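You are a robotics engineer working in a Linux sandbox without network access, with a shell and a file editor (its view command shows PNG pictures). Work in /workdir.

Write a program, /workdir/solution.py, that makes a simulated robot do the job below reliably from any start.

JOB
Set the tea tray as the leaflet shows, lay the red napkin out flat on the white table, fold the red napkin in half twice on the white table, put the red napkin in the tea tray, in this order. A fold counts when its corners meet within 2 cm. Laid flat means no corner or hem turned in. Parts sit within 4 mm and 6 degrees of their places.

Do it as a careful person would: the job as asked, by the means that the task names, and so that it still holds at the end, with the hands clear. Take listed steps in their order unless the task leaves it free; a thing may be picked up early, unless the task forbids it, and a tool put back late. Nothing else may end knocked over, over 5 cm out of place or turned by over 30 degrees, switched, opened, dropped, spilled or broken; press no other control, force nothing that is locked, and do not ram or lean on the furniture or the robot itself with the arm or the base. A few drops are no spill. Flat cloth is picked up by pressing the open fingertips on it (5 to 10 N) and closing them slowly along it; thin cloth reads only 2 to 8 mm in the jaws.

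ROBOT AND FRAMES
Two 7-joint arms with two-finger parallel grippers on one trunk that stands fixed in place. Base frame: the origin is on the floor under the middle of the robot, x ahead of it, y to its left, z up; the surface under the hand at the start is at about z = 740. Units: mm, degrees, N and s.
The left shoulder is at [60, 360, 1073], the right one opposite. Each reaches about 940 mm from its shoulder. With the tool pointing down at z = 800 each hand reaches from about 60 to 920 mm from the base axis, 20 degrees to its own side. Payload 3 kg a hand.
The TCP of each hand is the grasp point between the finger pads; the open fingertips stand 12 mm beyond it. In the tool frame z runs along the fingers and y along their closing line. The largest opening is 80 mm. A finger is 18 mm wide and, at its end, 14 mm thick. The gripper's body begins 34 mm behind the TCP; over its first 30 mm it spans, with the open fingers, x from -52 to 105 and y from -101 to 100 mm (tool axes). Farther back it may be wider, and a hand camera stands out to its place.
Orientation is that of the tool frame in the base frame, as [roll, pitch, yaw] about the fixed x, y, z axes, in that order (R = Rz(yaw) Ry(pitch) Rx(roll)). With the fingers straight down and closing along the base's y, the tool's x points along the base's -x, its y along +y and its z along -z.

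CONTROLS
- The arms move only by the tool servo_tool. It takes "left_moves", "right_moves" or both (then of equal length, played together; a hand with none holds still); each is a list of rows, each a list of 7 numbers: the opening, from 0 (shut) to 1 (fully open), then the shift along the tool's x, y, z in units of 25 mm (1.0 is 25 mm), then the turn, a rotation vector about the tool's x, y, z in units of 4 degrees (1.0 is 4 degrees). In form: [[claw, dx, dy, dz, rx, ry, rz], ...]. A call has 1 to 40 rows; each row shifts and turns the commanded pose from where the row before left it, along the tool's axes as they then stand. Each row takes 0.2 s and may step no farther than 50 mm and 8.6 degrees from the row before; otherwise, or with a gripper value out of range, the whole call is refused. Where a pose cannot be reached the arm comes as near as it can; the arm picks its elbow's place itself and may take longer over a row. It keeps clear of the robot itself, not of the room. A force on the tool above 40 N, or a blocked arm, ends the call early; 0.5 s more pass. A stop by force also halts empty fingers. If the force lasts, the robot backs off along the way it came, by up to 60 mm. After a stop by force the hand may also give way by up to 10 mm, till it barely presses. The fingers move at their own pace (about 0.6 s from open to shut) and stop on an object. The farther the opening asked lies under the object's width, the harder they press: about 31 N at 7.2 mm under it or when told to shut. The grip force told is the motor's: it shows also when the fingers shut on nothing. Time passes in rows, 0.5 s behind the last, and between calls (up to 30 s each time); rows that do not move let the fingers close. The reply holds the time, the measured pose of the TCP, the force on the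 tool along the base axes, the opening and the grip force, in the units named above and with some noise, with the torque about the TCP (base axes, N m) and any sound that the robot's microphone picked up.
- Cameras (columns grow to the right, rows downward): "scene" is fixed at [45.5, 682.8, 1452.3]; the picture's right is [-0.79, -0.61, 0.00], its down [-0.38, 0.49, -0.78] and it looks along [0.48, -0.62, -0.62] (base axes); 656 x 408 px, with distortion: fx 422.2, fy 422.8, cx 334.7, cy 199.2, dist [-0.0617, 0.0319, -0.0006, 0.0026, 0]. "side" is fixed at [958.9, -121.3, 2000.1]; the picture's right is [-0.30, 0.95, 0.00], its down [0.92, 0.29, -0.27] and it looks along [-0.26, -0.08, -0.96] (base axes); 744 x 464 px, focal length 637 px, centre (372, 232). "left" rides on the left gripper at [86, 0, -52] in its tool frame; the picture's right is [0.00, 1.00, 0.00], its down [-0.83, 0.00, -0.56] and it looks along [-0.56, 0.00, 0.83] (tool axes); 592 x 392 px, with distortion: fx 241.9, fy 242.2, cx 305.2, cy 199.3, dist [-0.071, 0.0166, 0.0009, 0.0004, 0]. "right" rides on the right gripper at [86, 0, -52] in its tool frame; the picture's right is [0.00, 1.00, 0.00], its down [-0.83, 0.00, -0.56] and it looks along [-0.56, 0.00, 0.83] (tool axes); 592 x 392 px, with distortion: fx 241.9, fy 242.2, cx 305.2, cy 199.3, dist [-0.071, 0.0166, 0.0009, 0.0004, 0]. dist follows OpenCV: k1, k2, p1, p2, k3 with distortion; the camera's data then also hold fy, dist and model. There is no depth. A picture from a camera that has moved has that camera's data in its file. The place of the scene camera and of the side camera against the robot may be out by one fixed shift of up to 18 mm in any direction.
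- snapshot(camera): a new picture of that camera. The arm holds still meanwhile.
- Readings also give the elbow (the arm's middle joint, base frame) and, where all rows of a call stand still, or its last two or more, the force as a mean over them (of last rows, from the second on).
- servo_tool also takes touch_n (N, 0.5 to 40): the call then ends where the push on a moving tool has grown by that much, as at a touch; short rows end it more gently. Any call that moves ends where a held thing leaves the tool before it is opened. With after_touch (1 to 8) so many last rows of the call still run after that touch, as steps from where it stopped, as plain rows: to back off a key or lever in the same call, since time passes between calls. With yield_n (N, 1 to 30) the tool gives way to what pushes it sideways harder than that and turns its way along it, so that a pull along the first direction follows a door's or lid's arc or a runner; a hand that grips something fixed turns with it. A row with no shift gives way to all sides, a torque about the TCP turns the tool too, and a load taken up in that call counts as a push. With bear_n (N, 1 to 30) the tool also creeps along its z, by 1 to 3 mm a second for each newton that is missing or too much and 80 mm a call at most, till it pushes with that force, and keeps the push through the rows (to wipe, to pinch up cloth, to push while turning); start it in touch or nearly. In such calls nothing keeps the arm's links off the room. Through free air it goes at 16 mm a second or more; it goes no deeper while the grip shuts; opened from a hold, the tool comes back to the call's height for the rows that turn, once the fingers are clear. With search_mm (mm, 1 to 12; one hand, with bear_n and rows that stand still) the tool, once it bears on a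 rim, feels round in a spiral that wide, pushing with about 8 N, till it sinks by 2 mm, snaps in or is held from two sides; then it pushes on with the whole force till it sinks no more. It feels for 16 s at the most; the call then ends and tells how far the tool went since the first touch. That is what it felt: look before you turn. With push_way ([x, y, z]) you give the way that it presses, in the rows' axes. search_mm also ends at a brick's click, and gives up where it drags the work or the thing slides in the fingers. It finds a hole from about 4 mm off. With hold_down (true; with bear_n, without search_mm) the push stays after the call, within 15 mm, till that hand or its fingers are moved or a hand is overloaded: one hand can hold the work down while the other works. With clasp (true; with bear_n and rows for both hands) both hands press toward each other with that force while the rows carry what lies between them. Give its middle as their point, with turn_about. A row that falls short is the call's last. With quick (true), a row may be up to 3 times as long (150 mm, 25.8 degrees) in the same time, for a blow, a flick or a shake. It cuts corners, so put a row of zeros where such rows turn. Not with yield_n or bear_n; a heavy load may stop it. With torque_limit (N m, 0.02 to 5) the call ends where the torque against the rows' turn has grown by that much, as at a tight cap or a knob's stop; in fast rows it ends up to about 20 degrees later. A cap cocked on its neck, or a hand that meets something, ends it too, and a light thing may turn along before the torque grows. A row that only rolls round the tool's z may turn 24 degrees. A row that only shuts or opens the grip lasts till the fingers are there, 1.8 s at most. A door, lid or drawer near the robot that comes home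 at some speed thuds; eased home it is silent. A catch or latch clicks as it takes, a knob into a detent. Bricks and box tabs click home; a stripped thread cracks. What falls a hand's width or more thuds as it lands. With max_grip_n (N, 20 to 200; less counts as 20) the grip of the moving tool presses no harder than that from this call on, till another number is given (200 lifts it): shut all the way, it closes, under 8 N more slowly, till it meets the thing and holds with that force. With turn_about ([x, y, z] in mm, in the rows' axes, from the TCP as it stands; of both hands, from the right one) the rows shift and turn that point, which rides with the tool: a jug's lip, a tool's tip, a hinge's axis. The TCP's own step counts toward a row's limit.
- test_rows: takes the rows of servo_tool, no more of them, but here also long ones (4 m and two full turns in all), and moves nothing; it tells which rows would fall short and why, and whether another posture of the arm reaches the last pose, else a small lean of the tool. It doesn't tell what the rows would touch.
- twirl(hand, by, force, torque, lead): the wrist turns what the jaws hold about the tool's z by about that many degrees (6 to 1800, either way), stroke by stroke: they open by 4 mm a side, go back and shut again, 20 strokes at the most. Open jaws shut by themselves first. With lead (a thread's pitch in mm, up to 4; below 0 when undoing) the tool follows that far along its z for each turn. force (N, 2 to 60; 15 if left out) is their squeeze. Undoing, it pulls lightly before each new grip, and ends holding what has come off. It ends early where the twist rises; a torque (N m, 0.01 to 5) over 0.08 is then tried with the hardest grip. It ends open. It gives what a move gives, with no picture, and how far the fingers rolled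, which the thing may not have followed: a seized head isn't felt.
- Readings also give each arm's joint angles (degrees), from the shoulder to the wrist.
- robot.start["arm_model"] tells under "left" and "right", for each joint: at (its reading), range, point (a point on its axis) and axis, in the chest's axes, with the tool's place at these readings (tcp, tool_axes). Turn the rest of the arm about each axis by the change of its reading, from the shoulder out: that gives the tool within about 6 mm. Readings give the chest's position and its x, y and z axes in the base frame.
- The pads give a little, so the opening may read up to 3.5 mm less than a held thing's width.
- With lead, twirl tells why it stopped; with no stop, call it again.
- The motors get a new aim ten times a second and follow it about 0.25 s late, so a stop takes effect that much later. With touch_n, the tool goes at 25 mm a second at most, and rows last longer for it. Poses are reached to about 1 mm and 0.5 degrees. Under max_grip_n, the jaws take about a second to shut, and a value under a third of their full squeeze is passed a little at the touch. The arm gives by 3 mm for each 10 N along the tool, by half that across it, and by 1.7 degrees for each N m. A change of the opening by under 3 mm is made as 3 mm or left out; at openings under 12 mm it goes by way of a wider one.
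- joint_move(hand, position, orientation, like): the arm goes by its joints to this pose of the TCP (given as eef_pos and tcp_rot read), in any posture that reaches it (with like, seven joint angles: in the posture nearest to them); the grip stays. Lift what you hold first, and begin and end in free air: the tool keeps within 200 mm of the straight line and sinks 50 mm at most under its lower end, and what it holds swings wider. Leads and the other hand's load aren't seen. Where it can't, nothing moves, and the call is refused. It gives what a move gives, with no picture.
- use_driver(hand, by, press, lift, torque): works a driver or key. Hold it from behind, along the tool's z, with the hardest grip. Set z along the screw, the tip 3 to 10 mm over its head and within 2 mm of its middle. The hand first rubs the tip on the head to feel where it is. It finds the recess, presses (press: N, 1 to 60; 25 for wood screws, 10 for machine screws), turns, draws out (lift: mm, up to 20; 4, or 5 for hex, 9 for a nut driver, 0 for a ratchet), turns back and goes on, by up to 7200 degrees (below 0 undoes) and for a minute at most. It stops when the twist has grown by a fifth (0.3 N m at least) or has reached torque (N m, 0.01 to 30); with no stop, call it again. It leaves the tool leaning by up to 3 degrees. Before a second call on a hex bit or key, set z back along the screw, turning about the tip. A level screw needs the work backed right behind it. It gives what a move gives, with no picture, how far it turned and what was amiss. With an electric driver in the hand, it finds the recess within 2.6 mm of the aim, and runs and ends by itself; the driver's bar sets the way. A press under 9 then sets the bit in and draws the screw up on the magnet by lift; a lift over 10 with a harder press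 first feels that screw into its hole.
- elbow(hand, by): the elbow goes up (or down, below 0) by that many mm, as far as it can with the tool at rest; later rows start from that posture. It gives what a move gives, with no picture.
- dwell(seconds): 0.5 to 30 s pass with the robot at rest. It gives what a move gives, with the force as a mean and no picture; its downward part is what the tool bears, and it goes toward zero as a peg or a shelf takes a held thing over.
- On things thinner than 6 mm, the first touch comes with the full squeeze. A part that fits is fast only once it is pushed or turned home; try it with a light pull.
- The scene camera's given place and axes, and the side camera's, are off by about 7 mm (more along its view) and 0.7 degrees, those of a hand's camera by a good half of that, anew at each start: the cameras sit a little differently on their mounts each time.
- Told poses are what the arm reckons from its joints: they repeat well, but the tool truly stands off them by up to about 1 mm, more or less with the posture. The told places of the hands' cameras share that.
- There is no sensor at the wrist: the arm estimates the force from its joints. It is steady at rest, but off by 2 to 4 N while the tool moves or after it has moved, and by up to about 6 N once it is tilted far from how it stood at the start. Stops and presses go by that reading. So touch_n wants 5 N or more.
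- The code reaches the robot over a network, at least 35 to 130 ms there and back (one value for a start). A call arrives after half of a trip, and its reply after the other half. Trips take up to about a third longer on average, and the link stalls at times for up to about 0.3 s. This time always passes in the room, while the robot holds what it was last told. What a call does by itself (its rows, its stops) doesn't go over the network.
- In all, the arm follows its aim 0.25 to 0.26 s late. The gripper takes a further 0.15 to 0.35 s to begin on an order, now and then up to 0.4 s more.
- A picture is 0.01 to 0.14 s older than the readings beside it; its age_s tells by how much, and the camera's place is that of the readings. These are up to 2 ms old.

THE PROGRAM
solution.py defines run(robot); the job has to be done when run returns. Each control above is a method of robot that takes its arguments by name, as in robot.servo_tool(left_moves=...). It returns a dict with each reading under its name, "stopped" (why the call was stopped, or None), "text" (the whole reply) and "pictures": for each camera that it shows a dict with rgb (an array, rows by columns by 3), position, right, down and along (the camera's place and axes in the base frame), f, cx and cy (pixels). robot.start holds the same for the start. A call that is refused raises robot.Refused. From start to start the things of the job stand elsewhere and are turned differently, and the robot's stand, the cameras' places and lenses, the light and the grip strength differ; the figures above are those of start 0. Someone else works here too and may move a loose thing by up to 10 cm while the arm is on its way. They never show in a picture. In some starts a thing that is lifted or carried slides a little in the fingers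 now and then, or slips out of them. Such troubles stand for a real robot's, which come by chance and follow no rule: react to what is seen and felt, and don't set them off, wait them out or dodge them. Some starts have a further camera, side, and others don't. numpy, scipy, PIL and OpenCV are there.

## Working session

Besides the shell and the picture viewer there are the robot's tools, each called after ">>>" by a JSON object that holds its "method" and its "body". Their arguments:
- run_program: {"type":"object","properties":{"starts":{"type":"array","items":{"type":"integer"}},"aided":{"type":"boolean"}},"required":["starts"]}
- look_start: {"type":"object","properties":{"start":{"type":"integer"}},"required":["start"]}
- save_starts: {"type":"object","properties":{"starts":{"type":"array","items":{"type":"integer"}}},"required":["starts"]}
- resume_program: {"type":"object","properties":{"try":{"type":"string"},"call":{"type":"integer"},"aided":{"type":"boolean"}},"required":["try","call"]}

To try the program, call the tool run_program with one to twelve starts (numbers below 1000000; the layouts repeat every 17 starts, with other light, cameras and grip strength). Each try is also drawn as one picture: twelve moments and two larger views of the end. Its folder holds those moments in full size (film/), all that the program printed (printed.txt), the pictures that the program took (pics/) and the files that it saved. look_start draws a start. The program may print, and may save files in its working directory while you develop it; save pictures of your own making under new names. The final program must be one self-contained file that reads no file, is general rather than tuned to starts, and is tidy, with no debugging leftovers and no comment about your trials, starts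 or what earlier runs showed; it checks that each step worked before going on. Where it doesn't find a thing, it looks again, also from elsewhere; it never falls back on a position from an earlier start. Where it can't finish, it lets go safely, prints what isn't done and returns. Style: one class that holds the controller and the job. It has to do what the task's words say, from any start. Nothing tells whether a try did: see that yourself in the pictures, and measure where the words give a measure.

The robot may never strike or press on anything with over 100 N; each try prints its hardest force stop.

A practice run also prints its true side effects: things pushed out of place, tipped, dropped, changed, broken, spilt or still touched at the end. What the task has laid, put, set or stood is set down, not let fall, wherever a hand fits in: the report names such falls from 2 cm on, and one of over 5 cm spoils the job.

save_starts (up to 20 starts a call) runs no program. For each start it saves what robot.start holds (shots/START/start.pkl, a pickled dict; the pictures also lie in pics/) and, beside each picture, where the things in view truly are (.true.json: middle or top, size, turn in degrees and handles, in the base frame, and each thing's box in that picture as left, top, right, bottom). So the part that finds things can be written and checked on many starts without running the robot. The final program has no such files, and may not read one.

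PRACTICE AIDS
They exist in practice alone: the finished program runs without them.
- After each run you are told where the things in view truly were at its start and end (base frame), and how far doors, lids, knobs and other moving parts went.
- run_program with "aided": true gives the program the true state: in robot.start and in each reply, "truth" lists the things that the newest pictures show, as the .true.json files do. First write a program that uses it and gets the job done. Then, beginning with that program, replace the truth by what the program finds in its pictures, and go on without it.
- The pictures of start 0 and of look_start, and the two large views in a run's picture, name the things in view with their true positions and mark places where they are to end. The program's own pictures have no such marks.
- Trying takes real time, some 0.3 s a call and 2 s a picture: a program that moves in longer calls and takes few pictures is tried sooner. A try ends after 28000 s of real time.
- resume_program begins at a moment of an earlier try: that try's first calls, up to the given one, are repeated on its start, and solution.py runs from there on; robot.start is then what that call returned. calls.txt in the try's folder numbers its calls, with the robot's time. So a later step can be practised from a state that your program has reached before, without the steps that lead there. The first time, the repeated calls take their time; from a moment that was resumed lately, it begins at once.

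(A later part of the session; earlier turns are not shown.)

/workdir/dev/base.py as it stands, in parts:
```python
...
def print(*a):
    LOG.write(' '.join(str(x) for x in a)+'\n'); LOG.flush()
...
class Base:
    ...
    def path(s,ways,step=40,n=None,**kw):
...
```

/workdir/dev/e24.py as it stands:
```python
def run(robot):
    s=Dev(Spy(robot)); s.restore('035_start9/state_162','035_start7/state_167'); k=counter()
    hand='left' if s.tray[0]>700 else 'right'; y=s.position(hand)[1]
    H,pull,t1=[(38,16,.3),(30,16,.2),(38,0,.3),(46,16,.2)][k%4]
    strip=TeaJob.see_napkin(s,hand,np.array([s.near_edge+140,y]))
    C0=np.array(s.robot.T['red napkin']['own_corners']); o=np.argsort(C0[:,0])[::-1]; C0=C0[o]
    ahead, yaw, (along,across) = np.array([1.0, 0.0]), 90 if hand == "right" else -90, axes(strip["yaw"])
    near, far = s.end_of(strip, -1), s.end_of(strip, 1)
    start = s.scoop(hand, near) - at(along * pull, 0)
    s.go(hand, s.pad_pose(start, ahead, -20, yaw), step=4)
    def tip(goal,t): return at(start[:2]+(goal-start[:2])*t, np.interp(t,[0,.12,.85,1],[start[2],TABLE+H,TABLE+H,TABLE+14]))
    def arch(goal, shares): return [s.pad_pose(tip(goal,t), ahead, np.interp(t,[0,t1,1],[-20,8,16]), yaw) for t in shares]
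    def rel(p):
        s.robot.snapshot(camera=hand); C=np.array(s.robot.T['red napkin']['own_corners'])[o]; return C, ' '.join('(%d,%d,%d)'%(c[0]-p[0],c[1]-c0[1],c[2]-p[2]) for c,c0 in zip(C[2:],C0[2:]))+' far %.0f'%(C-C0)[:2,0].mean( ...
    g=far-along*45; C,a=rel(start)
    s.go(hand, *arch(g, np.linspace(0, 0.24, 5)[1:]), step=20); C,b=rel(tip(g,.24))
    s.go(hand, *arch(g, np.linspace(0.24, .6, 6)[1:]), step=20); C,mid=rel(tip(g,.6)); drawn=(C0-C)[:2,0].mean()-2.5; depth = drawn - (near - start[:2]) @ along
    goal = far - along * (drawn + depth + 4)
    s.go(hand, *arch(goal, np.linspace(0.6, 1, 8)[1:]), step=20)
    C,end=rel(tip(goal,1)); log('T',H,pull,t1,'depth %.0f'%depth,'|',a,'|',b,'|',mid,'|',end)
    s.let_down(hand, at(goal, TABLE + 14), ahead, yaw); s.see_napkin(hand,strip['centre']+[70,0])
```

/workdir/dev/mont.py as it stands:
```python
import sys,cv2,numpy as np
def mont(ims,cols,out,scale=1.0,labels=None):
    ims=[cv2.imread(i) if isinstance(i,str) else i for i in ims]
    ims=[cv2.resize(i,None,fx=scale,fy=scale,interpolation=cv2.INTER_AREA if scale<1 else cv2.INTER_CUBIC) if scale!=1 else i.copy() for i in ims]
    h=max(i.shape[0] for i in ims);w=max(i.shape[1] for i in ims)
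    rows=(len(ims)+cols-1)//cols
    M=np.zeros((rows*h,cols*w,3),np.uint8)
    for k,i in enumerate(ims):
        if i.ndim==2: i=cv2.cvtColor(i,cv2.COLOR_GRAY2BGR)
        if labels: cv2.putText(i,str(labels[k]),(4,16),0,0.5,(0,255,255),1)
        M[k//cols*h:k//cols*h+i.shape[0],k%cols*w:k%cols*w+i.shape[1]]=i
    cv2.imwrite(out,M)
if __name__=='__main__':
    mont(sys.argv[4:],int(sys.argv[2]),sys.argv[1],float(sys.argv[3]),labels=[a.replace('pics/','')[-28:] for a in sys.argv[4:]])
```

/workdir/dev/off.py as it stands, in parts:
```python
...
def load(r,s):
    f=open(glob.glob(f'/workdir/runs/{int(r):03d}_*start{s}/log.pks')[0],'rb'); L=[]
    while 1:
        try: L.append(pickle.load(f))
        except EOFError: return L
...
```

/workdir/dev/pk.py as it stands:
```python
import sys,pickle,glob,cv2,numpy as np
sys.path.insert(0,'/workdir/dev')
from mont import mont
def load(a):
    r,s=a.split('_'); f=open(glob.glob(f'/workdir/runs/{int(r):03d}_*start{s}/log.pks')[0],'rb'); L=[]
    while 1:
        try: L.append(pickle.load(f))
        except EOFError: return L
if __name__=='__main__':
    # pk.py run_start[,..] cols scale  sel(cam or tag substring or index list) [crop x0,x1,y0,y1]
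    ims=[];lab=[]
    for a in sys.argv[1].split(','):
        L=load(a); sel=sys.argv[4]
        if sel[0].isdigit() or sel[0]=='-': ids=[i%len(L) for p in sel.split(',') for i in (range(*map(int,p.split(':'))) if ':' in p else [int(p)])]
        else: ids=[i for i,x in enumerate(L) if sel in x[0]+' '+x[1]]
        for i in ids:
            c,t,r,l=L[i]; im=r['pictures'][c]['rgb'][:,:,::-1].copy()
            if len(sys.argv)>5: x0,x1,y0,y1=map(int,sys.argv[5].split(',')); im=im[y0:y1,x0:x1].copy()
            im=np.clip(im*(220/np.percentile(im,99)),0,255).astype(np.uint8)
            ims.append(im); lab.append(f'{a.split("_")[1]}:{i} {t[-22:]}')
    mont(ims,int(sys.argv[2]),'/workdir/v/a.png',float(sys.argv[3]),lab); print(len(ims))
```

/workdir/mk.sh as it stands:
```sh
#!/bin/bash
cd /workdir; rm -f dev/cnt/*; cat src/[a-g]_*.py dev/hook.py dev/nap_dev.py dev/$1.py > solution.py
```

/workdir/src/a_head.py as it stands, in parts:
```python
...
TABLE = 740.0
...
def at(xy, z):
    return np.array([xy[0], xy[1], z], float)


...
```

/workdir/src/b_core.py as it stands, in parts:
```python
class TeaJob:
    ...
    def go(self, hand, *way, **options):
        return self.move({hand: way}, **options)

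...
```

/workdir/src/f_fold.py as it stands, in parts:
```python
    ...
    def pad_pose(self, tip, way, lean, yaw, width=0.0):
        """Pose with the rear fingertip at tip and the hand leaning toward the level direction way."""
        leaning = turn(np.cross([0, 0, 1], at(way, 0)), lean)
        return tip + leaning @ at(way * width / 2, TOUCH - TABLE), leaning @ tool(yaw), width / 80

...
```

>>> {"method": "resume_program", "body": {"try": "035_start9", "call": 162, "aided": true}}

```text
start 9: the program ran to its end; ended at 359 s after 18 calls; force stops 0; side effects: none; picture: runs/044_start9/film.png
truly, at the start (base frame, mm): tea glass middle [511.0, -114.0, 784.0], turned -93.0 degrees; tea infuser middle [504.0, -400.0, 776.0], turned 177.0 degrees; sugar pot middle [654.0, -578.0, 768.0], turned -51.0 degrees; sugar pot lid middle [539.0, -194.0, 756.0], turned 80.0 degrees; milk jug middle [540.0, -300.0, 774.0], turned 167.0 degrees; red napkin middle [666.0, 147.0, 744.0], its own corners [[705.0, 116.0, 741.0], [780.0, 322.0, 741.0], [633.0, 117.0, 741.0], [545.0, -21.0, 741.0]], 70% lying open; white table top [775.0, -217.0, 740.0], turned 90.0 degrees; tea tray top [725.0, -262.0, 747.0], turned -90.0 degrees; tea tray middle [725.0, -310.0, 750.0], turned -90.0 degrees
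truly, at the end (base frame, mm): tea glass middle [812.0, -439.0, 791.0], turned -93.0 degrees; tea infuser middle [813.0, -439.0, 811.0], turned 177.0 degrees; sugar pot middle [725.0, -439.0, 775.0], turned -51.0 degrees; sugar pot lid middle [725.0, -439.0, 811.0], turned 140.0 degrees; milk jug middle [639.0, -439.0, 781.0], turned 167.0 degrees; red napkin middle [648.0, 111.0, 745.0], its own corners [[726.0, 186.0, 746.0], [697.0, 144.0, 742.0], [709.0, 178.0, 776.0], [723.0, 182.0, 742.0]], 26% lying open; white table top [775.0, -217.0, 740.0], turned 90.0 degrees; tea tray top [725.0, -262.0, 747.0], turned -90.0 degrees
truly, parts that move: pizza box lid flap turns from 90 (shut) to 0 (open) degrees: 0 at the start, 0 to 0 on the way, 0 at the end
```

>>> {"method": "resume_program", "body": {"try": "035_start9", "call": 162, "aided": true}}

```text
start 9: the program ran to its end; ended at 360 s after 18 calls; force stops 0; side effects: none; picture: runs/045_start9/film.png
truly, at the start (base frame, mm): tea glass middle [511.0, -114.0, 784.0], turned -93.0 degrees; tea infuser middle [504.0, -400.0, 776.0], turned 177.0 degrees; sugar pot middle [654.0, -578.0, 768.0], turned -51.0 degrees; sugar pot lid middle [539.0, -194.0, 756.0], turned 80.0 degrees; milk jug middle [540.0, -300.0, 774.0], turned 167.0 degrees; red napkin middle [666.0, 147.0, 744.0], its own corners [[705.0, 116.0, 741.0], [780.0, 322.0, 741.0], [633.0, 117.0, 741.0], [545.0, -21.0, 741.0]], 70% lying open; white table top [775.0, -217.0, 740.0], turned 90.0 degrees; tea tray top [725.0, -262.0, 747.0], turned -90.0 degrees; tea tray middle [725.0, -310.0, 750.0], turned -90.0 degrees
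truly, at the end (base frame, mm): tea glass middle [812.0, -439.0, 791.0], turned -93.0 degrees; tea infuser middle [813.0, -439.0, 811.0], turned 177.0 degrees; sugar pot middle [725.0, -439.0, 775.0], turned -51.0 degrees; sugar pot lid middle [725.0, -439.0, 811.0], turned 140.0 degrees; milk jug middle [639.0, -439.0, 781.0], turned 167.0 degrees; red napkin middle [650.0, 112.0, 744.0], its own corners [[729.0, 188.0, 743.0], [723.0, 183.0, 743.0], [717.0, 181.0, 757.0], [725.0, 183.0, 741.0]], 26% lying open; white table top [775.0, -217.0, 740.0], turned 90.0 degrees; tea tray top [725.0, -262.0, 747.0], turned -90.0 degrees
truly, parts that move: pizza box lid flap turns from 90 (shut) to 0 (open) degrees: 0 at the start, 0 to 0 on the way, 0 at the end
```

>>> {"method": "resume_program", "body": {"try": "035_start9", "call": 162, "aided": true}}

```text
start 9: the program ran to its end; ended at 363 s after 18 calls; force stops 0; side effects: none; picture: runs/046_start9/film.png
truly, at the start (base frame, mm): tea glass middle [511.0, -114.0, 784.0], turned -93.0 degrees; tea infuser middle [504.0, -400.0, 776.0], turned 177.0 degrees; sugar pot middle [654.0, -578.0, 768.0], turned -51.0 degrees; sugar pot lid middle [539.0, -194.0, 756.0], turned 80.0 degrees; milk jug middle [540.0, -300.0, 774.0], turned 167.0 degrees; red napkin middle [666.0, 147.0, 744.0], its own corners [[705.0, 116.0, 741.0], [780.0, 322.0, 741.0], [633.0, 117.0, 741.0], [545.0, -21.0, 741.0]], 70% lying open; white table top [775.0, -217.0, 740.0], turned 90.0 degrees; tea tray top [725.0, -262.0, 747.0], turned -90.0 degrees; tea tray middle [725.0, -310.0, 750.0], turned -90.0 degrees
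truly, at the end (base frame, mm): tea glass middle [812.0, -439.0, 791.0], turned -93.0 degrees; tea infuser middle [813.0, -439.0, 811.0], turned 177.0 degrees; sugar pot middle [725.0, -439.0, 775.0], turned -51.0 degrees; sugar pot lid middle [725.0, -439.0, 811.0], turned 140.0 degrees; milk jug middle [639.0, -439.0, 781.0], turned 167.0 degrees; red napkin middle [664.0, 111.0, 744.0], its own corners [[742.0, 186.0, 745.0], [703.0, 137.0, 742.0], [729.0, 180.0, 768.0], [739.0, 182.0, 742.0]], 26% lying open; white table top [775.0, -217.0, 740.0], turned 90.0 degrees; tea tray top [725.0, -262.0, 747.0], turned -90.0 degrees
truly, parts that move: pizza box lid flap turns from 90 (shut) to 0 (open) degrees: 0 at the start, 0 to 0 on the way, 0 at the end
```

```bash
cd /workdir; for r in runs/04[456]*; do echo == $r; grep -E "^(S|T|N|F2) |TEXT|STOP" $r/log.txt | cut -c1-220; done;  python3 dev/pk.py 044_9,045_9,046_9 5 0.5 2:7 80,520,0,392
```

```text
== runs/044_start9
T 38 16 0.3 depth 33 | (-34,-16,-5) (-36,-20,-18) far -26 | (24,-6,24) (-45,-30,-3) far -26 | (25,-5,18) (-41,-19,10) far -26 | (8,-40,-12) (-40,-16,11) far -23
N c[-76. 423.] yaw 0.5 size [160. 164.] gap 10 area 0.25 | [697 144](29,42,6) (0,0,2) (12,34,36) (26,38,2) top 776.0 max 51
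== runs/045_start9
T 30 16 0.2 depth 33 | (-34,-16,-5) (-36,-20,-18) far -26 | (27,-6,19) (-42,-25,2) far -26 | (28,-6,16) (-38,-16,9) far -26 | (34,-8,6) (-37,-15,12) far -21
N c[-74. 423.] yaw 0.5 size [158. 165.] gap 10 area 0.25 | [723 183](6,5,3) (0,0,3) (-6,-2,17) (2,0,1) top 762.0 max 20
== runs/046_start9
T 38 0 0.3 depth 33 | (-33,-16,-5) (-35,-20,-18) far -9 | (27,-8,18) (-48,-33,-5) far -10 | (38,-30,-16) (-42,-19,10) far -10 | (0,-48,-12) (-38,-15,10) far -7
N c[-60. 421.] yaw 0.0 size [160. 164.] gap 9 area 0.25 | [703 137](39,49,5) (0,0,2) (26,43,28) (36,45,2) top 768.0 max 63
15
```

View /workdir/v/a.png

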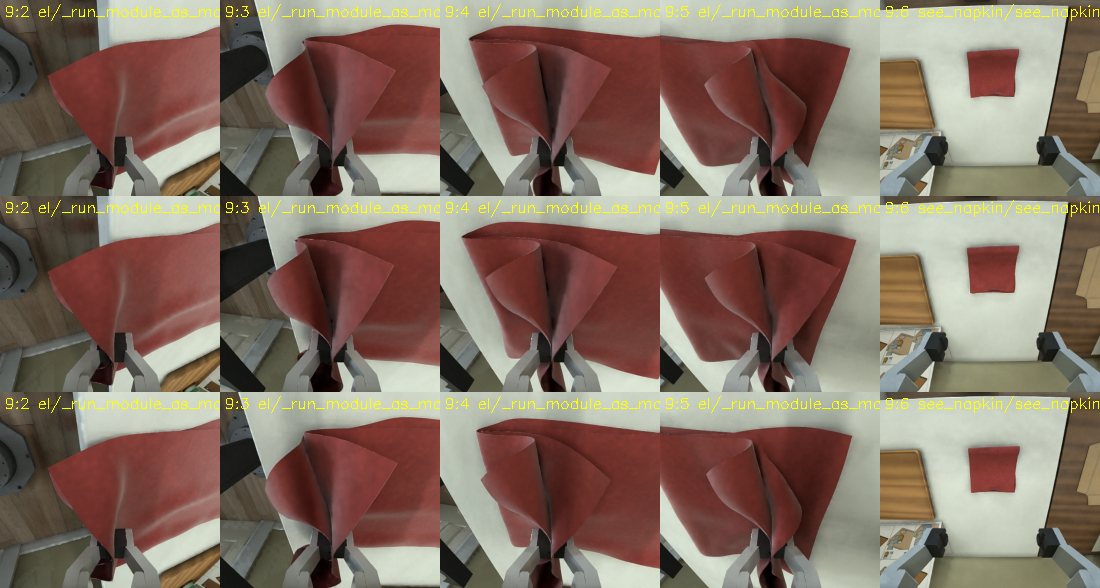

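```bash
cd /workdir && python3 - <<'E'
p='dev/e24.py'; s=open(p).read()
s=s.replace("H,pull,t1=[(38,16,.3),(30,16,.2),(38,0,.3),(46,16,.2)][k%4]","H,pull,t1=[(60,12,-25),(70,12,-20),(50,12,-25)][k%3]")
s=s.replace("np.interp(t,[0,.12,.85,1],[start[2],TABLE+H,TABLE+H,TABLE+14])","np.interp(t,[0,.2,.65,1],[start[2],TABLE+H,TABLE+H,TABLE+24])")
s=s.replace("np.interp(t,[0,t1,1],[-20,8,16])","np.interp(t,[0,.15,.7,1],[-20,t1,t1,-14])")
s=s.replace("C,end=rel(tip(goal,1));","C,a=rel(tip(goal,1)); s.go(hand,s.pad_pose(at(goal,TABLE+16),ahead,20,yaw),least=6); C,end=rel(at(goal,TABLE+16));")
s=s.replace("'|',a,'|',b,'|',mid,'|',end","'|',b,'|',mid,'|',a,'|',end").replace("g=far-along*45; C,a=rel(start)","g=far-along*45")
open(p,'w').write(s)
E
./mk.sh e24
```

```text
(no output)
```

>>> {"method": "resume_program", "body": {"try": "035_start9", "call": 162, "aided": true}}

```text
start 9: the program ran to its end; ended at 361 s after 19 calls; force stops 0; side effects: none; picture: runs/047_start9/film.png
truly, at the start (base frame, mm): tea glass middle [511.0, -114.0, 784.0], turned -93.0 degrees; tea infuser middle [504.0, -400.0, 776.0], turned 177.0 degrees; sugar pot middle [654.0, -578.0, 768.0], turned -51.0 degrees; sugar pot lid middle [539.0, -194.0, 756.0], turned 80.0 degrees; milk jug middle [540.0, -300.0, 774.0], turned 167.0 degrees; red napkin middle [666.0, 147.0, 744.0], its own corners [[705.0, 116.0, 741.0], [780.0, 322.0, 741.0], [633.0, 117.0, 741.0], [545.0, -21.0, 741.0]], 70% lying open; white table top [775.0, -217.0, 740.0], turned 90.0 degrees; tea tray top [725.0, -262.0, 747.0], turned -90.0 degrees; tea tray middle [725.0, -310.0, 750.0], turned -90.0 degrees
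truly, at the end (base frame, mm): tea glass middle [812.0, -439.0, 791.0], turned -93.0 degrees; tea infuser middle [813.0, -439.0, 811.0], turned 177.0 degrees; sugar pot middle [725.0, -439.0, 775.0], turned -51.0 degrees; sugar pot lid middle [725.0, -439.0, 811.0], turned 140.0 degrees; milk jug middle [639.0, -439.0, 781.0], turned 167.0 degrees; red napkin middle [655.0, 111.0, 744.0], its own corners [[729.0, 186.0, 742.0], [733.0, 184.0, 742.0], [726.0, 182.0, 753.0], [725.0, 181.0, 741.0]], 26% lying open; white table top [775.0, -217.0, 740.0], turned 90.0 degrees; tea tray top [725.0, -262.0, 747.0], turned -90.0 degrees
truly, parts that move: pizza box lid flap turns from 90 (shut) to 0 (open) degrees: 0 at the start, 0 to 0 on the way, 0 at the end
```

>>> {"method": "resume_program", "body": {"try": "035_start9", "call": 162, "aided": true}}

```text
start 9: the program ran to its end; ended at 366 s after 19 calls; force stops 0; side effects: none; picture: runs/048_start9/film.png
truly, at the start (base frame, mm): tea glass middle [511.0, -114.0, 784.0], turned -93.0 degrees; tea infuser middle [504.0, -400.0, 776.0], turned 177.0 degrees; sugar pot middle [654.0, -578.0, 768.0], turned -51.0 degrees; sugar pot lid middle [539.0, -194.0, 756.0], turned 80.0 degrees; milk jug middle [540.0, -300.0, 774.0], turned 167.0 degrees; red napkin middle [666.0, 147.0, 744.0], its own corners [[705.0, 116.0, 741.0], [780.0, 322.0, 741.0], [633.0, 117.0, 741.0], [545.0, -21.0, 741.0]], 70% lying open; white table top [775.0, -217.0, 740.0], turned 90.0 degrees; tea tray top [725.0, -262.0, 747.0], turned -90.0 degrees; tea tray middle [725.0, -310.0, 750.0], turned -90.0 degrees
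truly, at the end (base frame, mm): tea glass middle [812.0, -439.0, 791.0], turned -93.0 degrees; tea infuser middle [813.0, -439.0, 811.0], turned 177.0 degrees; sugar pot middle [725.0, -439.0, 775.0], turned -51.0 degrees; sugar pot lid middle [725.0, -439.0, 811.0], turned 140.0 degrees; milk jug middle [639.0, -439.0, 781.0], turned 167.0 degrees; red napkin middle [655.0, 111.0, 743.0], its own corners [[730.0, 187.0, 742.0], [732.0, 185.0, 743.0], [725.0, 183.0, 752.0], [726.0, 182.0, 741.0]], 27% lying open; white table top [775.0, -217.0, 740.0], turned 90.0 degrees; tea tray top [725.0, -262.0, 747.0], turned -90.0 degrees
truly, parts that move: pizza box lid flap turns from 90 (shut) to 0 (open) degrees: 0 at the start, 0 to 0 on the way, 0 at the end
```

```bash
cd /workdir; for r in runs/04[78]*; do echo == $r; grep -E "^(S|T|N|F2) |TEXT|STOP" $r/log.txt | cut -c1-220; done;  python3 dev/pk.py 047_9,048_9 5 0.5 2:7 80,520,0,392
```

```text
== runs/047_start9
T 60 12 -25 depth 32 | (-42,-27,-10) (-33,-46,-30) far -20 | (-43,-24,-8) (-32,-38,-31) far -20 | (-13,1,23) (-37,-27,-21) far -20 | (29,-3,14) (-38,-22,3) far -20
N c[-67. 422.] yaw 0.0 size [168. 162.] gap 12 area 0.25 | [733 184](-4,2,2) (0,0,2) (-7,-2,13) (-8,-3,1) top 761.0 max 13
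== runs/048_start9
T 70 12 -20 depth 32 | (-58,-49,-15) (-44,-60,-33) far -20 | (-52,-25,-1) (-44,-41,-30) far -20 | (-28,-3,22) (-42,-23,-20) far -20 | (30,-4,11) (-44,-22,5) far -20
N c[-70. 421.] yaw 0.0 size [168. 160.] gap 10 area 0.25 | [732 185](-2,2,2) (0,0,3) (-7,-2,12) (-6,-3,1) top 763.0 max 12
10
```

View /workdir/v/a.png

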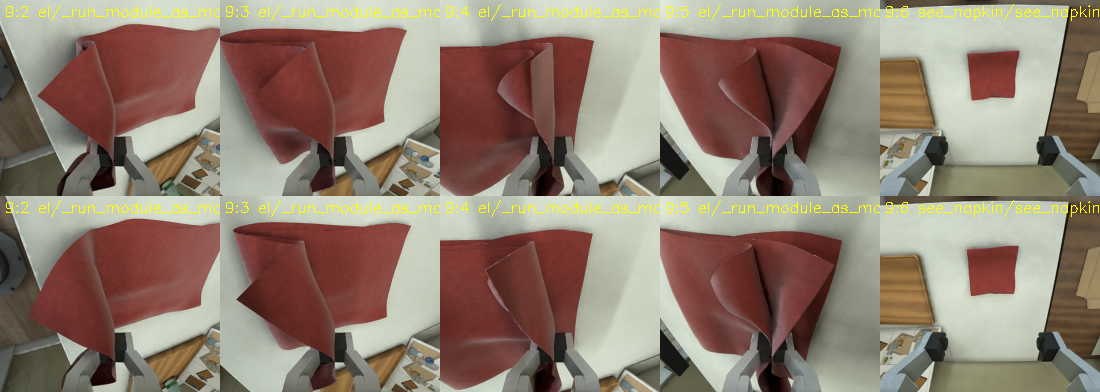

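```bash
cd /workdir && python3 - <<'E'
import sys; sys.path.insert(0,'dev')
from off import *
st=pickle.load(open('shots/7/start.pkl','rb')); m=st['arm_model']['right']
print({k:v for k,v in m.items() if k!='joints'} if isinstance(m,dict) else type(m))
for j in m.get('joints',[]): print(j)
L=load(35,7)
for x in L[:8]:
    if x[0]=='right': print(x[3]['right_eef_pos'],x[3]['right_tcp_rot'],x[3]['right_joint angles'])
E
```

```text
{'at': [5.65, -9.21, 5.58, 130.96, 1.05, 58.19, 10.6], 'range': [[-164.0, 164.0], [-99.0, 99.0], [-164.0, 164.0], [6.0, 174.0], [-164.0, 164.0], [-33.0, 179.0], [-209.0, 119.0]], 'point': [[60.0, -360.0, 0.0], [60.0, -360.0, 0.0], [9.7, -365.0, 311.9], [89.5, -349.0, 325.1], [452.8, -279.5, 192.9], [452.8, -279.5, 192.9], [539.3, -263.3, 85.9]], 'axis': [[0.0, 0.0, 1.0], [-0.0984, 0.9951, 0.0], [-0.1592, -0.0158, 0.9871], [-0.1935, 0.981, -0.0156], [0.8354, 0.1565, -0.5269], [-0.1841, 0.9829, 0.0], [0.0002, 0.0, -1.0]], 'slides': [False, False, False, False, False, False, False], 'tcp': [539.3, -263.3, -14.1], 'tool_axes': [[-1.0, -0.0001, -0.0002], [-0.0001, 1.0, 0.0], [0.0002, 0.0, -1.0]]}
[559.4, -200.5, 1100.5] [-179.9, -22.0, -179.8] [8.0, 8.3, 8.0, 101.2, 4.6, 91.8, 15.2]
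[506.2, -206.0, 909.6] [179.8, -15.2, 119.8] [8.9, 4.4, 6.7, 139.4, 21.6, 41.9, 59.0]
[514.8, -176.1, 920.1] [-179.5, -25.1, 179.8] [9.2, 15.6, 10.5, 119.6, 5.5, 69.1, 17.0]
[515.2, -166.5, 919.9] [-179.7, -19.7, -90.1] [10.9, 9.1, 17.1, 130.5, -25.6, 53.0, -44.2]
[395.7, -246.6, 980.3] [-179.8, -20.1, 179.9] [5.0, -15.1, 11.0, 146.7, 8.5, 67.9, 10.6]
[393.6, 13.1, 980.3] [179.9, -20.0, -179.9] [18.4, 6.8, 25.7, 123.2, 12.1, 65.6, 37.9]
[525.6, -340.8, 1020.7] [179.9, -20.0, -179.9] [-2.5, 1.0, 4.6, 122.4, 0.8, 76.6, 1.7]
[322.3, 116.2, 871.7] [-180.0, -0.2, 179.7] [33.1, 19.5, 27.4, 128.3, -15.1, 35.2, 71.9]
```

```bash
cd /workdir; ls; ls src dev; cat mk.sh; wc -l src/*.py; cat src/a_head.py src/b_core.py
```

```text
dev
mk.sh
pics
runs
shots
solution.py
src
start0
v
dev:
all.py
base.py
c.py
calib.py
cam.py
cnt
col.py
e1.py
e10.py
e11.py
e12.py
e13.py
e14.py
e15.py
e16.py
e17.py
e18.py
e19.py
e2.py
e20.py
e21.py
e22.py
e23.py
e24.py
e3.py
e4.py
e5.py
e6.py
e7.py
e8.py
e9.py
flip.py
g.sh
hook.py
mont.py
nap_dev.py
off.py
pk.py
prof.py
ring.py
t1.py
t2.py
t3.py
t4.py
t5.py
tr.py
vw.py

src:
a_head.py
b_core.py
c_tray.py
d_parts.py
d_set.py
e_flat.py
f_fold.py
g_job.py
#!/bin/bash
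cd /workdir; rm -f dev/cnt/*; cat src/[a-g]_*.py dev/hook.py dev/nap_dev.py dev/$1.py > solution.py
   74 src/a_head.py
  172 src/b_core.py
  146 src/c_tray.py
   94 src/d_parts.py
  161 src/d_set.py
  103 src/e_flat.py
  132 src/f_fold.py
   15 src/g_job.py
  897 total
"""Sets the tea tray, lays the napkin flat, folds it twice and puts it in the tray."""
import cv2
import numpy as np
from scipy.ndimage import gaussian_filter1d, map_coordinates
from scipy.optimize import least_squares
from scipy.spatial.transform import Rotation

HANDS = ("left", "right")
SHOULDER = {"left": np.array([60.0, 360.0]), "right": np.array([60.0, -360.0])}
SHOULDER_HEIGHT = 1073.0
ELBOW_UP = [0.0, 0.0, 0.0, 120.0, 0.0, 60.0, 0.0]
TABLE = 740.0
TOUCH = TABLE + 12.5            # height of the TCP when the fingertips touch the table
TABLE_BOX = (200, 1000, -800, 600)
FINGER_ROW = 255                # the fingers show below this row of a hand camera's picture
TRAY_HALF = np.array([133.8, 183.6])
TRAY_RIM = TABLE + 20
TRAY_FLOOR = TABLE + 7
NAPKIN = 310.0
OVERHANG = 19.0                 # how far the napkin is slid past the table's edge to be taken
RING_ROW = -129.0               # place of the three rings along the tray
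CARRY = TABLE + 38              # height of a carried part's foot
# The gripper's body and its open fingers: low and high corners of boxes in the tool frame.
HAND_BOXES = np.array([[(-52, -101, -200), (105, 100, -34)], [(-11, -62, -34), (11, 62, 12)]], float)

# profile: (radius, height) from the foot up. tint: the mix of red, green and blue that marks the part.
# grip: height of the TCP over the foot. width: what the jaws hold. tilt: of the hand that holds it.
# ring: its place across the tray. seat: height of its foot there. entry: height to bring it in at.
PARTS = {
    "tea glass": dict(profile=[(25, 0), (28.7, 88)], tint=(-1, 1, 0),
                      grip=68, width=56.5, tilt=0, ring=86.5, seat=7, entry=38),
    "tea infuser": dict(profile=[(20, 0), (23, 60), (28, 60.1), (28, 72)], tint=(-0.5, 0, 0),
                        grip=72, width=56.3, tilt=0, ring=86.5, seat=35, entry=112),
    "sugar pot": dict(profile=[(26, 0), (28.5, 8), (28.5, 55)], tint=(-1, 0, 1),
                      grip=44, width=57, tilt=-8, ring=0, seat=7, entry=38),
    "sugar pot lid": dict(profile=[(23.5, 0), (23.5, 6), (29, 6.1), (29, 9), (7, 15), (8.3, 31.5)],
                          tint=(-1, 0, 1), grip=26, width=16.2, tilt=0, ring=0, seat=56, entry=78),
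    "milk jug": dict(profile=[(25, 0), (28.5, 22), (21.5, 53), (25.3, 69)], tint=(0, 1, -1),
                     grip=54, width=46.7, tilt=0, ring=-86.5, seat=7, entry=38),
}


def turn(axis, degrees):
    """Rotation matrix about a base axis (by name) or about a vector."""
    vector = np.eye(3)["xyz".index(axis)] if isinstance(axis, str) else unit(axis)
    return Rotation.from_rotvec(vector * np.radians(degrees)).as_matrix()


def tool(yaw=0.0, tilt=0.0):
    """Fingers down; at yaw 0 they close along y. A positive tilt raises the camera."""
    return turn("z", yaw) @ np.diag([-1.0, 1.0, -1.0]) @ turn("y", tilt)


def at(xy, z):
    return np.array([xy[0], xy[1], z], float)


def unit(vector):
    return np.asarray(vector, float) / (np.linalg.norm(vector, axis=-1, keepdims=True) + 1e-12)


def heading(vector):
    return np.degrees(np.arctan2(vector[1], vector[0]))


def axes(degrees):
    """The x and y axes, as rows, of a frame turned in the table's plane."""
    return turn("z", degrees)[:2, :2].T


def wrap(degrees, period, middle=0.0):
    return (degrees - middle + period / 2) % period - period / 2 + middle


class TeaJob:
    """The controller (motion and cameras) and the job that is built on it."""

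    def __init__(self, robot):
        self.robot = robot
        self.state = robot.start
        self.claw = {hand: 1.0 for hand in HANDS}
        self.mount = {hand: np.zeros(6) for hand in HANDS}
        self.white = {}
        self.tray = None
        self.near_edge = self.left_edge = self.wall = None
        self.feet = {}
        self.done = []
        self.held = None

    # ---------------------------------------------------------------- motion

    def position(self, hand):
        return np.array(self.state[hand + "_eef_pos"], float)

    def orientation(self, hand):
        return Rotation.from_euler("xyz", self.state[hand + "_tcp_rot"], degrees=True).as_matrix()

    def opening(self, hand):
        return self.state[hand + "_opening"]

    def legs(self, hand, way):
        """Pairs of (position, orientation, claw) along a way; None keeps a value."""
        before = (self.position(hand), self.orientation(hand), self.claw[hand])
        for point in way:
            after = tuple(old if new is None else new for old, new in zip(before, point))
            yield before, after
            before = after

    def rows(self, hand, way, counts):
        rows = []
        for ((p0, r0, c0), (p1, r1, c1)), count in zip(self.legs(hand, way), counts):
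            spin = Rotation.from_matrix(r0.T @ r1).as_rotvec() / count
            for i in range(count):
                frame = r0 @ Rotation.from_rotvec(spin * i).as_matrix()
                rows.append([float(np.clip(c0 + (c1 - c0) * (i + 1) / count, 0, 1)),
                             *(frame.T @ (p1 - p0) / count / 25).tolist(),
                             *(np.degrees(spin) / 4).tolist()])
        return rows

    def move(self, ways, step=40.0, least=1, rest=2, **options):
        """Lead the hands along their ways together; True if no call was stopped."""
        counts = np.max([[max(np.linalg.norm(b[0] - a[0]) / step,
                              np.degrees(Rotation.from_matrix(a[1].T @ b[1]).magnitude()) / 8)
                          for a, b in self.legs(hand, way)] for hand, way in ways.items()], axis=0)
        counts = np.maximum(np.ceil(counts), least).astype(int)
        rows = {hand: self.rows(hand, way, counts) for hand, way in ways.items()}
        for own in rows.values():
            own += [[own[-1][0]] + [0.0] * 6] * rest
        for first in range(0, counts.sum() + rest, 40):
            part = {hand: own[first:first + 40] for hand, own in rows.items()}
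            self.state = self.robot.servo_tool(
                **{hand + "_moves": own for hand, own in part.items()}, **options)
            self.claw.update({hand: own[-1][0] for hand, own in part.items()})
            if self.state["stopped"]:
                return False
        return True

    def go(self, hand, *way, **options):
        return self.move({hand: way}, **options)

    def reached(self, hand, position, orientation):
        off = Rotation.from_matrix(self.orientation(hand).T @ orientation).magnitude()
        return np.linalg.norm(self.position(hand) - position) < 6 and np.degrees(off) < 4

    def strain(self, hand, position, orientation):
        """By how much a pose puts the wrist too near its shoulder or too far from it."""
        wrist = (position - at(SHOULDER[hand], SHOULDER_HEIGHT)) @ orientation - [0, 0, 207]
        span = np.hypot(np.linalg.norm(wrist[:2]) - 88, wrist[2])
        return max(0.0, 215 - span, span - 695)

    def swing(self, hand, position, orientation):
        """Go by the joints to a high pose, with the elbow up."""
        try:
            self.state = self.robot.joint_move(
                hand=hand, position=position.tolist(), like=ELBOW_UP,
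                orientation=Rotation.from_matrix(orientation).as_euler("xyz", degrees=True).tolist())
        except self.robot.Refused:
            pass

    def fly(self, hand, position, orientation, claw=None, clear=TABLE + 90, step=45.0):
        """Go up to a clear height, across and down; True if the hand got there."""
        for attempt in range(2):
            here = self.position(hand)
            top = max(clear, min(here[2], position[2]))
            way = [(at(here, top), None, None)] if here[2] < top - 5 else []
            way.append((at(position, max(top, position[2])), orientation, claw))
            if position[2] < top:
                way.append((position, None, None))
            if not self.go(hand, *way, step=step) or self.reached(hand, position, orientation):
                break
            if attempt == 0:
                self.go(hand, (at(self.position(hand), TABLE + 230), None, None))
                self.swing(hand, at(position, max(position[2], TABLE + 230)), orientation)
        return self.reached(hand, position, orientation)

    def park(self, hand):
        """Lift a hand and take it aside, with its elbow up."""
        place = np.array([400.0, SHOULDER[hand][1] * (1.8 if hand == "left" else 1.25), TABLE + 330])
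        if self.reached(hand, place, tool()):
            return
        self.go(hand, (at(self.position(hand), max(self.position(hand)[2], TABLE + 230)), None, None),
                (None, None, 1.0), rest=0)
        self.swing(hand, place, tool())
        if not self.reached(hand, place, tool()):
            self.fly(hand, place, tool())

    # --------------------------------------------------------------- cameras

    def look(self, hand):
        return self.view(hand, self.robot.snapshot(camera=hand)["pictures"][hand])

    def view(self, hand, picture):
        """A picture of a hand's camera, scaled so that the table is white, with its geometry."""
        u, _, vt = np.linalg.svd(np.array([picture[k] for k in ("right", "down", "along")], float))
        view = {"hand": hand, "place": np.array(picture["position"], float), "axes": u @ vt,
                "focal": np.array([picture["f"], picture.get("fy", picture["f"])]),
                "centre": np.array([picture["cx"], picture["cy"]]),
                "dist": np.array(picture.get("dist", [0.0] * 5), float),
                "opening": self.opening(hand), "rgb": np.asarray(picture["rgb"], np.float32)}
        if hand not in self.white:
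            pixels = self.plan(view, view["rgb"], TABLE_BOX, TABLE, 8.0)
            pixels = pixels[np.isfinite(pixels[..., 0])]
            level = pixels.min(axis=1)
            self.white[hand] = np.median(pixels[level >= np.percentile(level, 85)], axis=0)
        view["rgb"] = view["rgb"] / self.white[hand]
        logs = np.log(cv2.GaussianBlur(view["rgb"], (0, 0), 0.8) + 0.02)
        view["warm"] = logs[..., 0] - logs[..., 1]
        view["yellow"] = logs[..., 1] - logs[..., 2]
        return view

    def camera(self, view, mount=None):
        """Place and axes of a view's camera with the correction of its mount."""
        mount = self.mount[view["hand"]] if mount is None else mount
        return (view["place"] + mount[:3] @ view["axes"],
                Rotation.from_rotvec(np.radians(mount[3:])).as_matrix() @ view["axes"])

    def project(self, view, points, mount=None):
        place, frame = self.camera(view, mount)
        local = (points - place) @ frame.T
        depth = np.maximum(local[..., 2], 1e-3)
        x, y = local[..., 0] / depth, local[..., 1] / depth
        k1, k2, p1, p2 = view["dist"][:4]
        r2 = np.minimum(x * x + y * y, 4.0)
        gain = 1 + k1 * r2 + k2 * r2 * r2
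        bent = np.stack([x * gain + 2 * p1 * x * y + p2 * (r2 + 2 * x * x),
                         y * gain + 2 * p2 * x * y + p1 * (r2 + 2 * y * y)], axis=-1)
        return bent * view["focal"] + view["centre"]

    def in_sight(self, view, uv):
        """Which pixels lie in the picture and are not hidden by the hand's own fingers."""
        aside = np.abs(uv[..., 0] - view["centre"][0])
        fingers = (uv[..., 1] > FINGER_ROW) & (aside > view["opening"] - 10)
        return np.all((uv > 4) & (uv < np.array(view["rgb"].shape[1::-1]) - 5), axis=-1) & ~fingers

    def sample(self, view, image, points):
        """An image's values at a grid of points in space; NaN where they are out of sight."""
        uv = self.project(view, points).astype(np.float32)
        values = cv2.remap(np.asarray(image, np.float32), uv, None, cv2.INTER_LINEAR)
        values[~self.in_sight(view, uv)] = np.nan
        return values

    def plan(self, view, image, box, z, grain):
        """An image laid out on the plane at height z: rows along x, columns along y."""
        x, y = np.meshgrid(np.arange(box[0], box[1], grain), np.arange(box[2], box[3], grain),
                           indexing="ij")
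        return self.sample(view, image, np.stack([x, y, np.full_like(x, z)], axis=-1))
```

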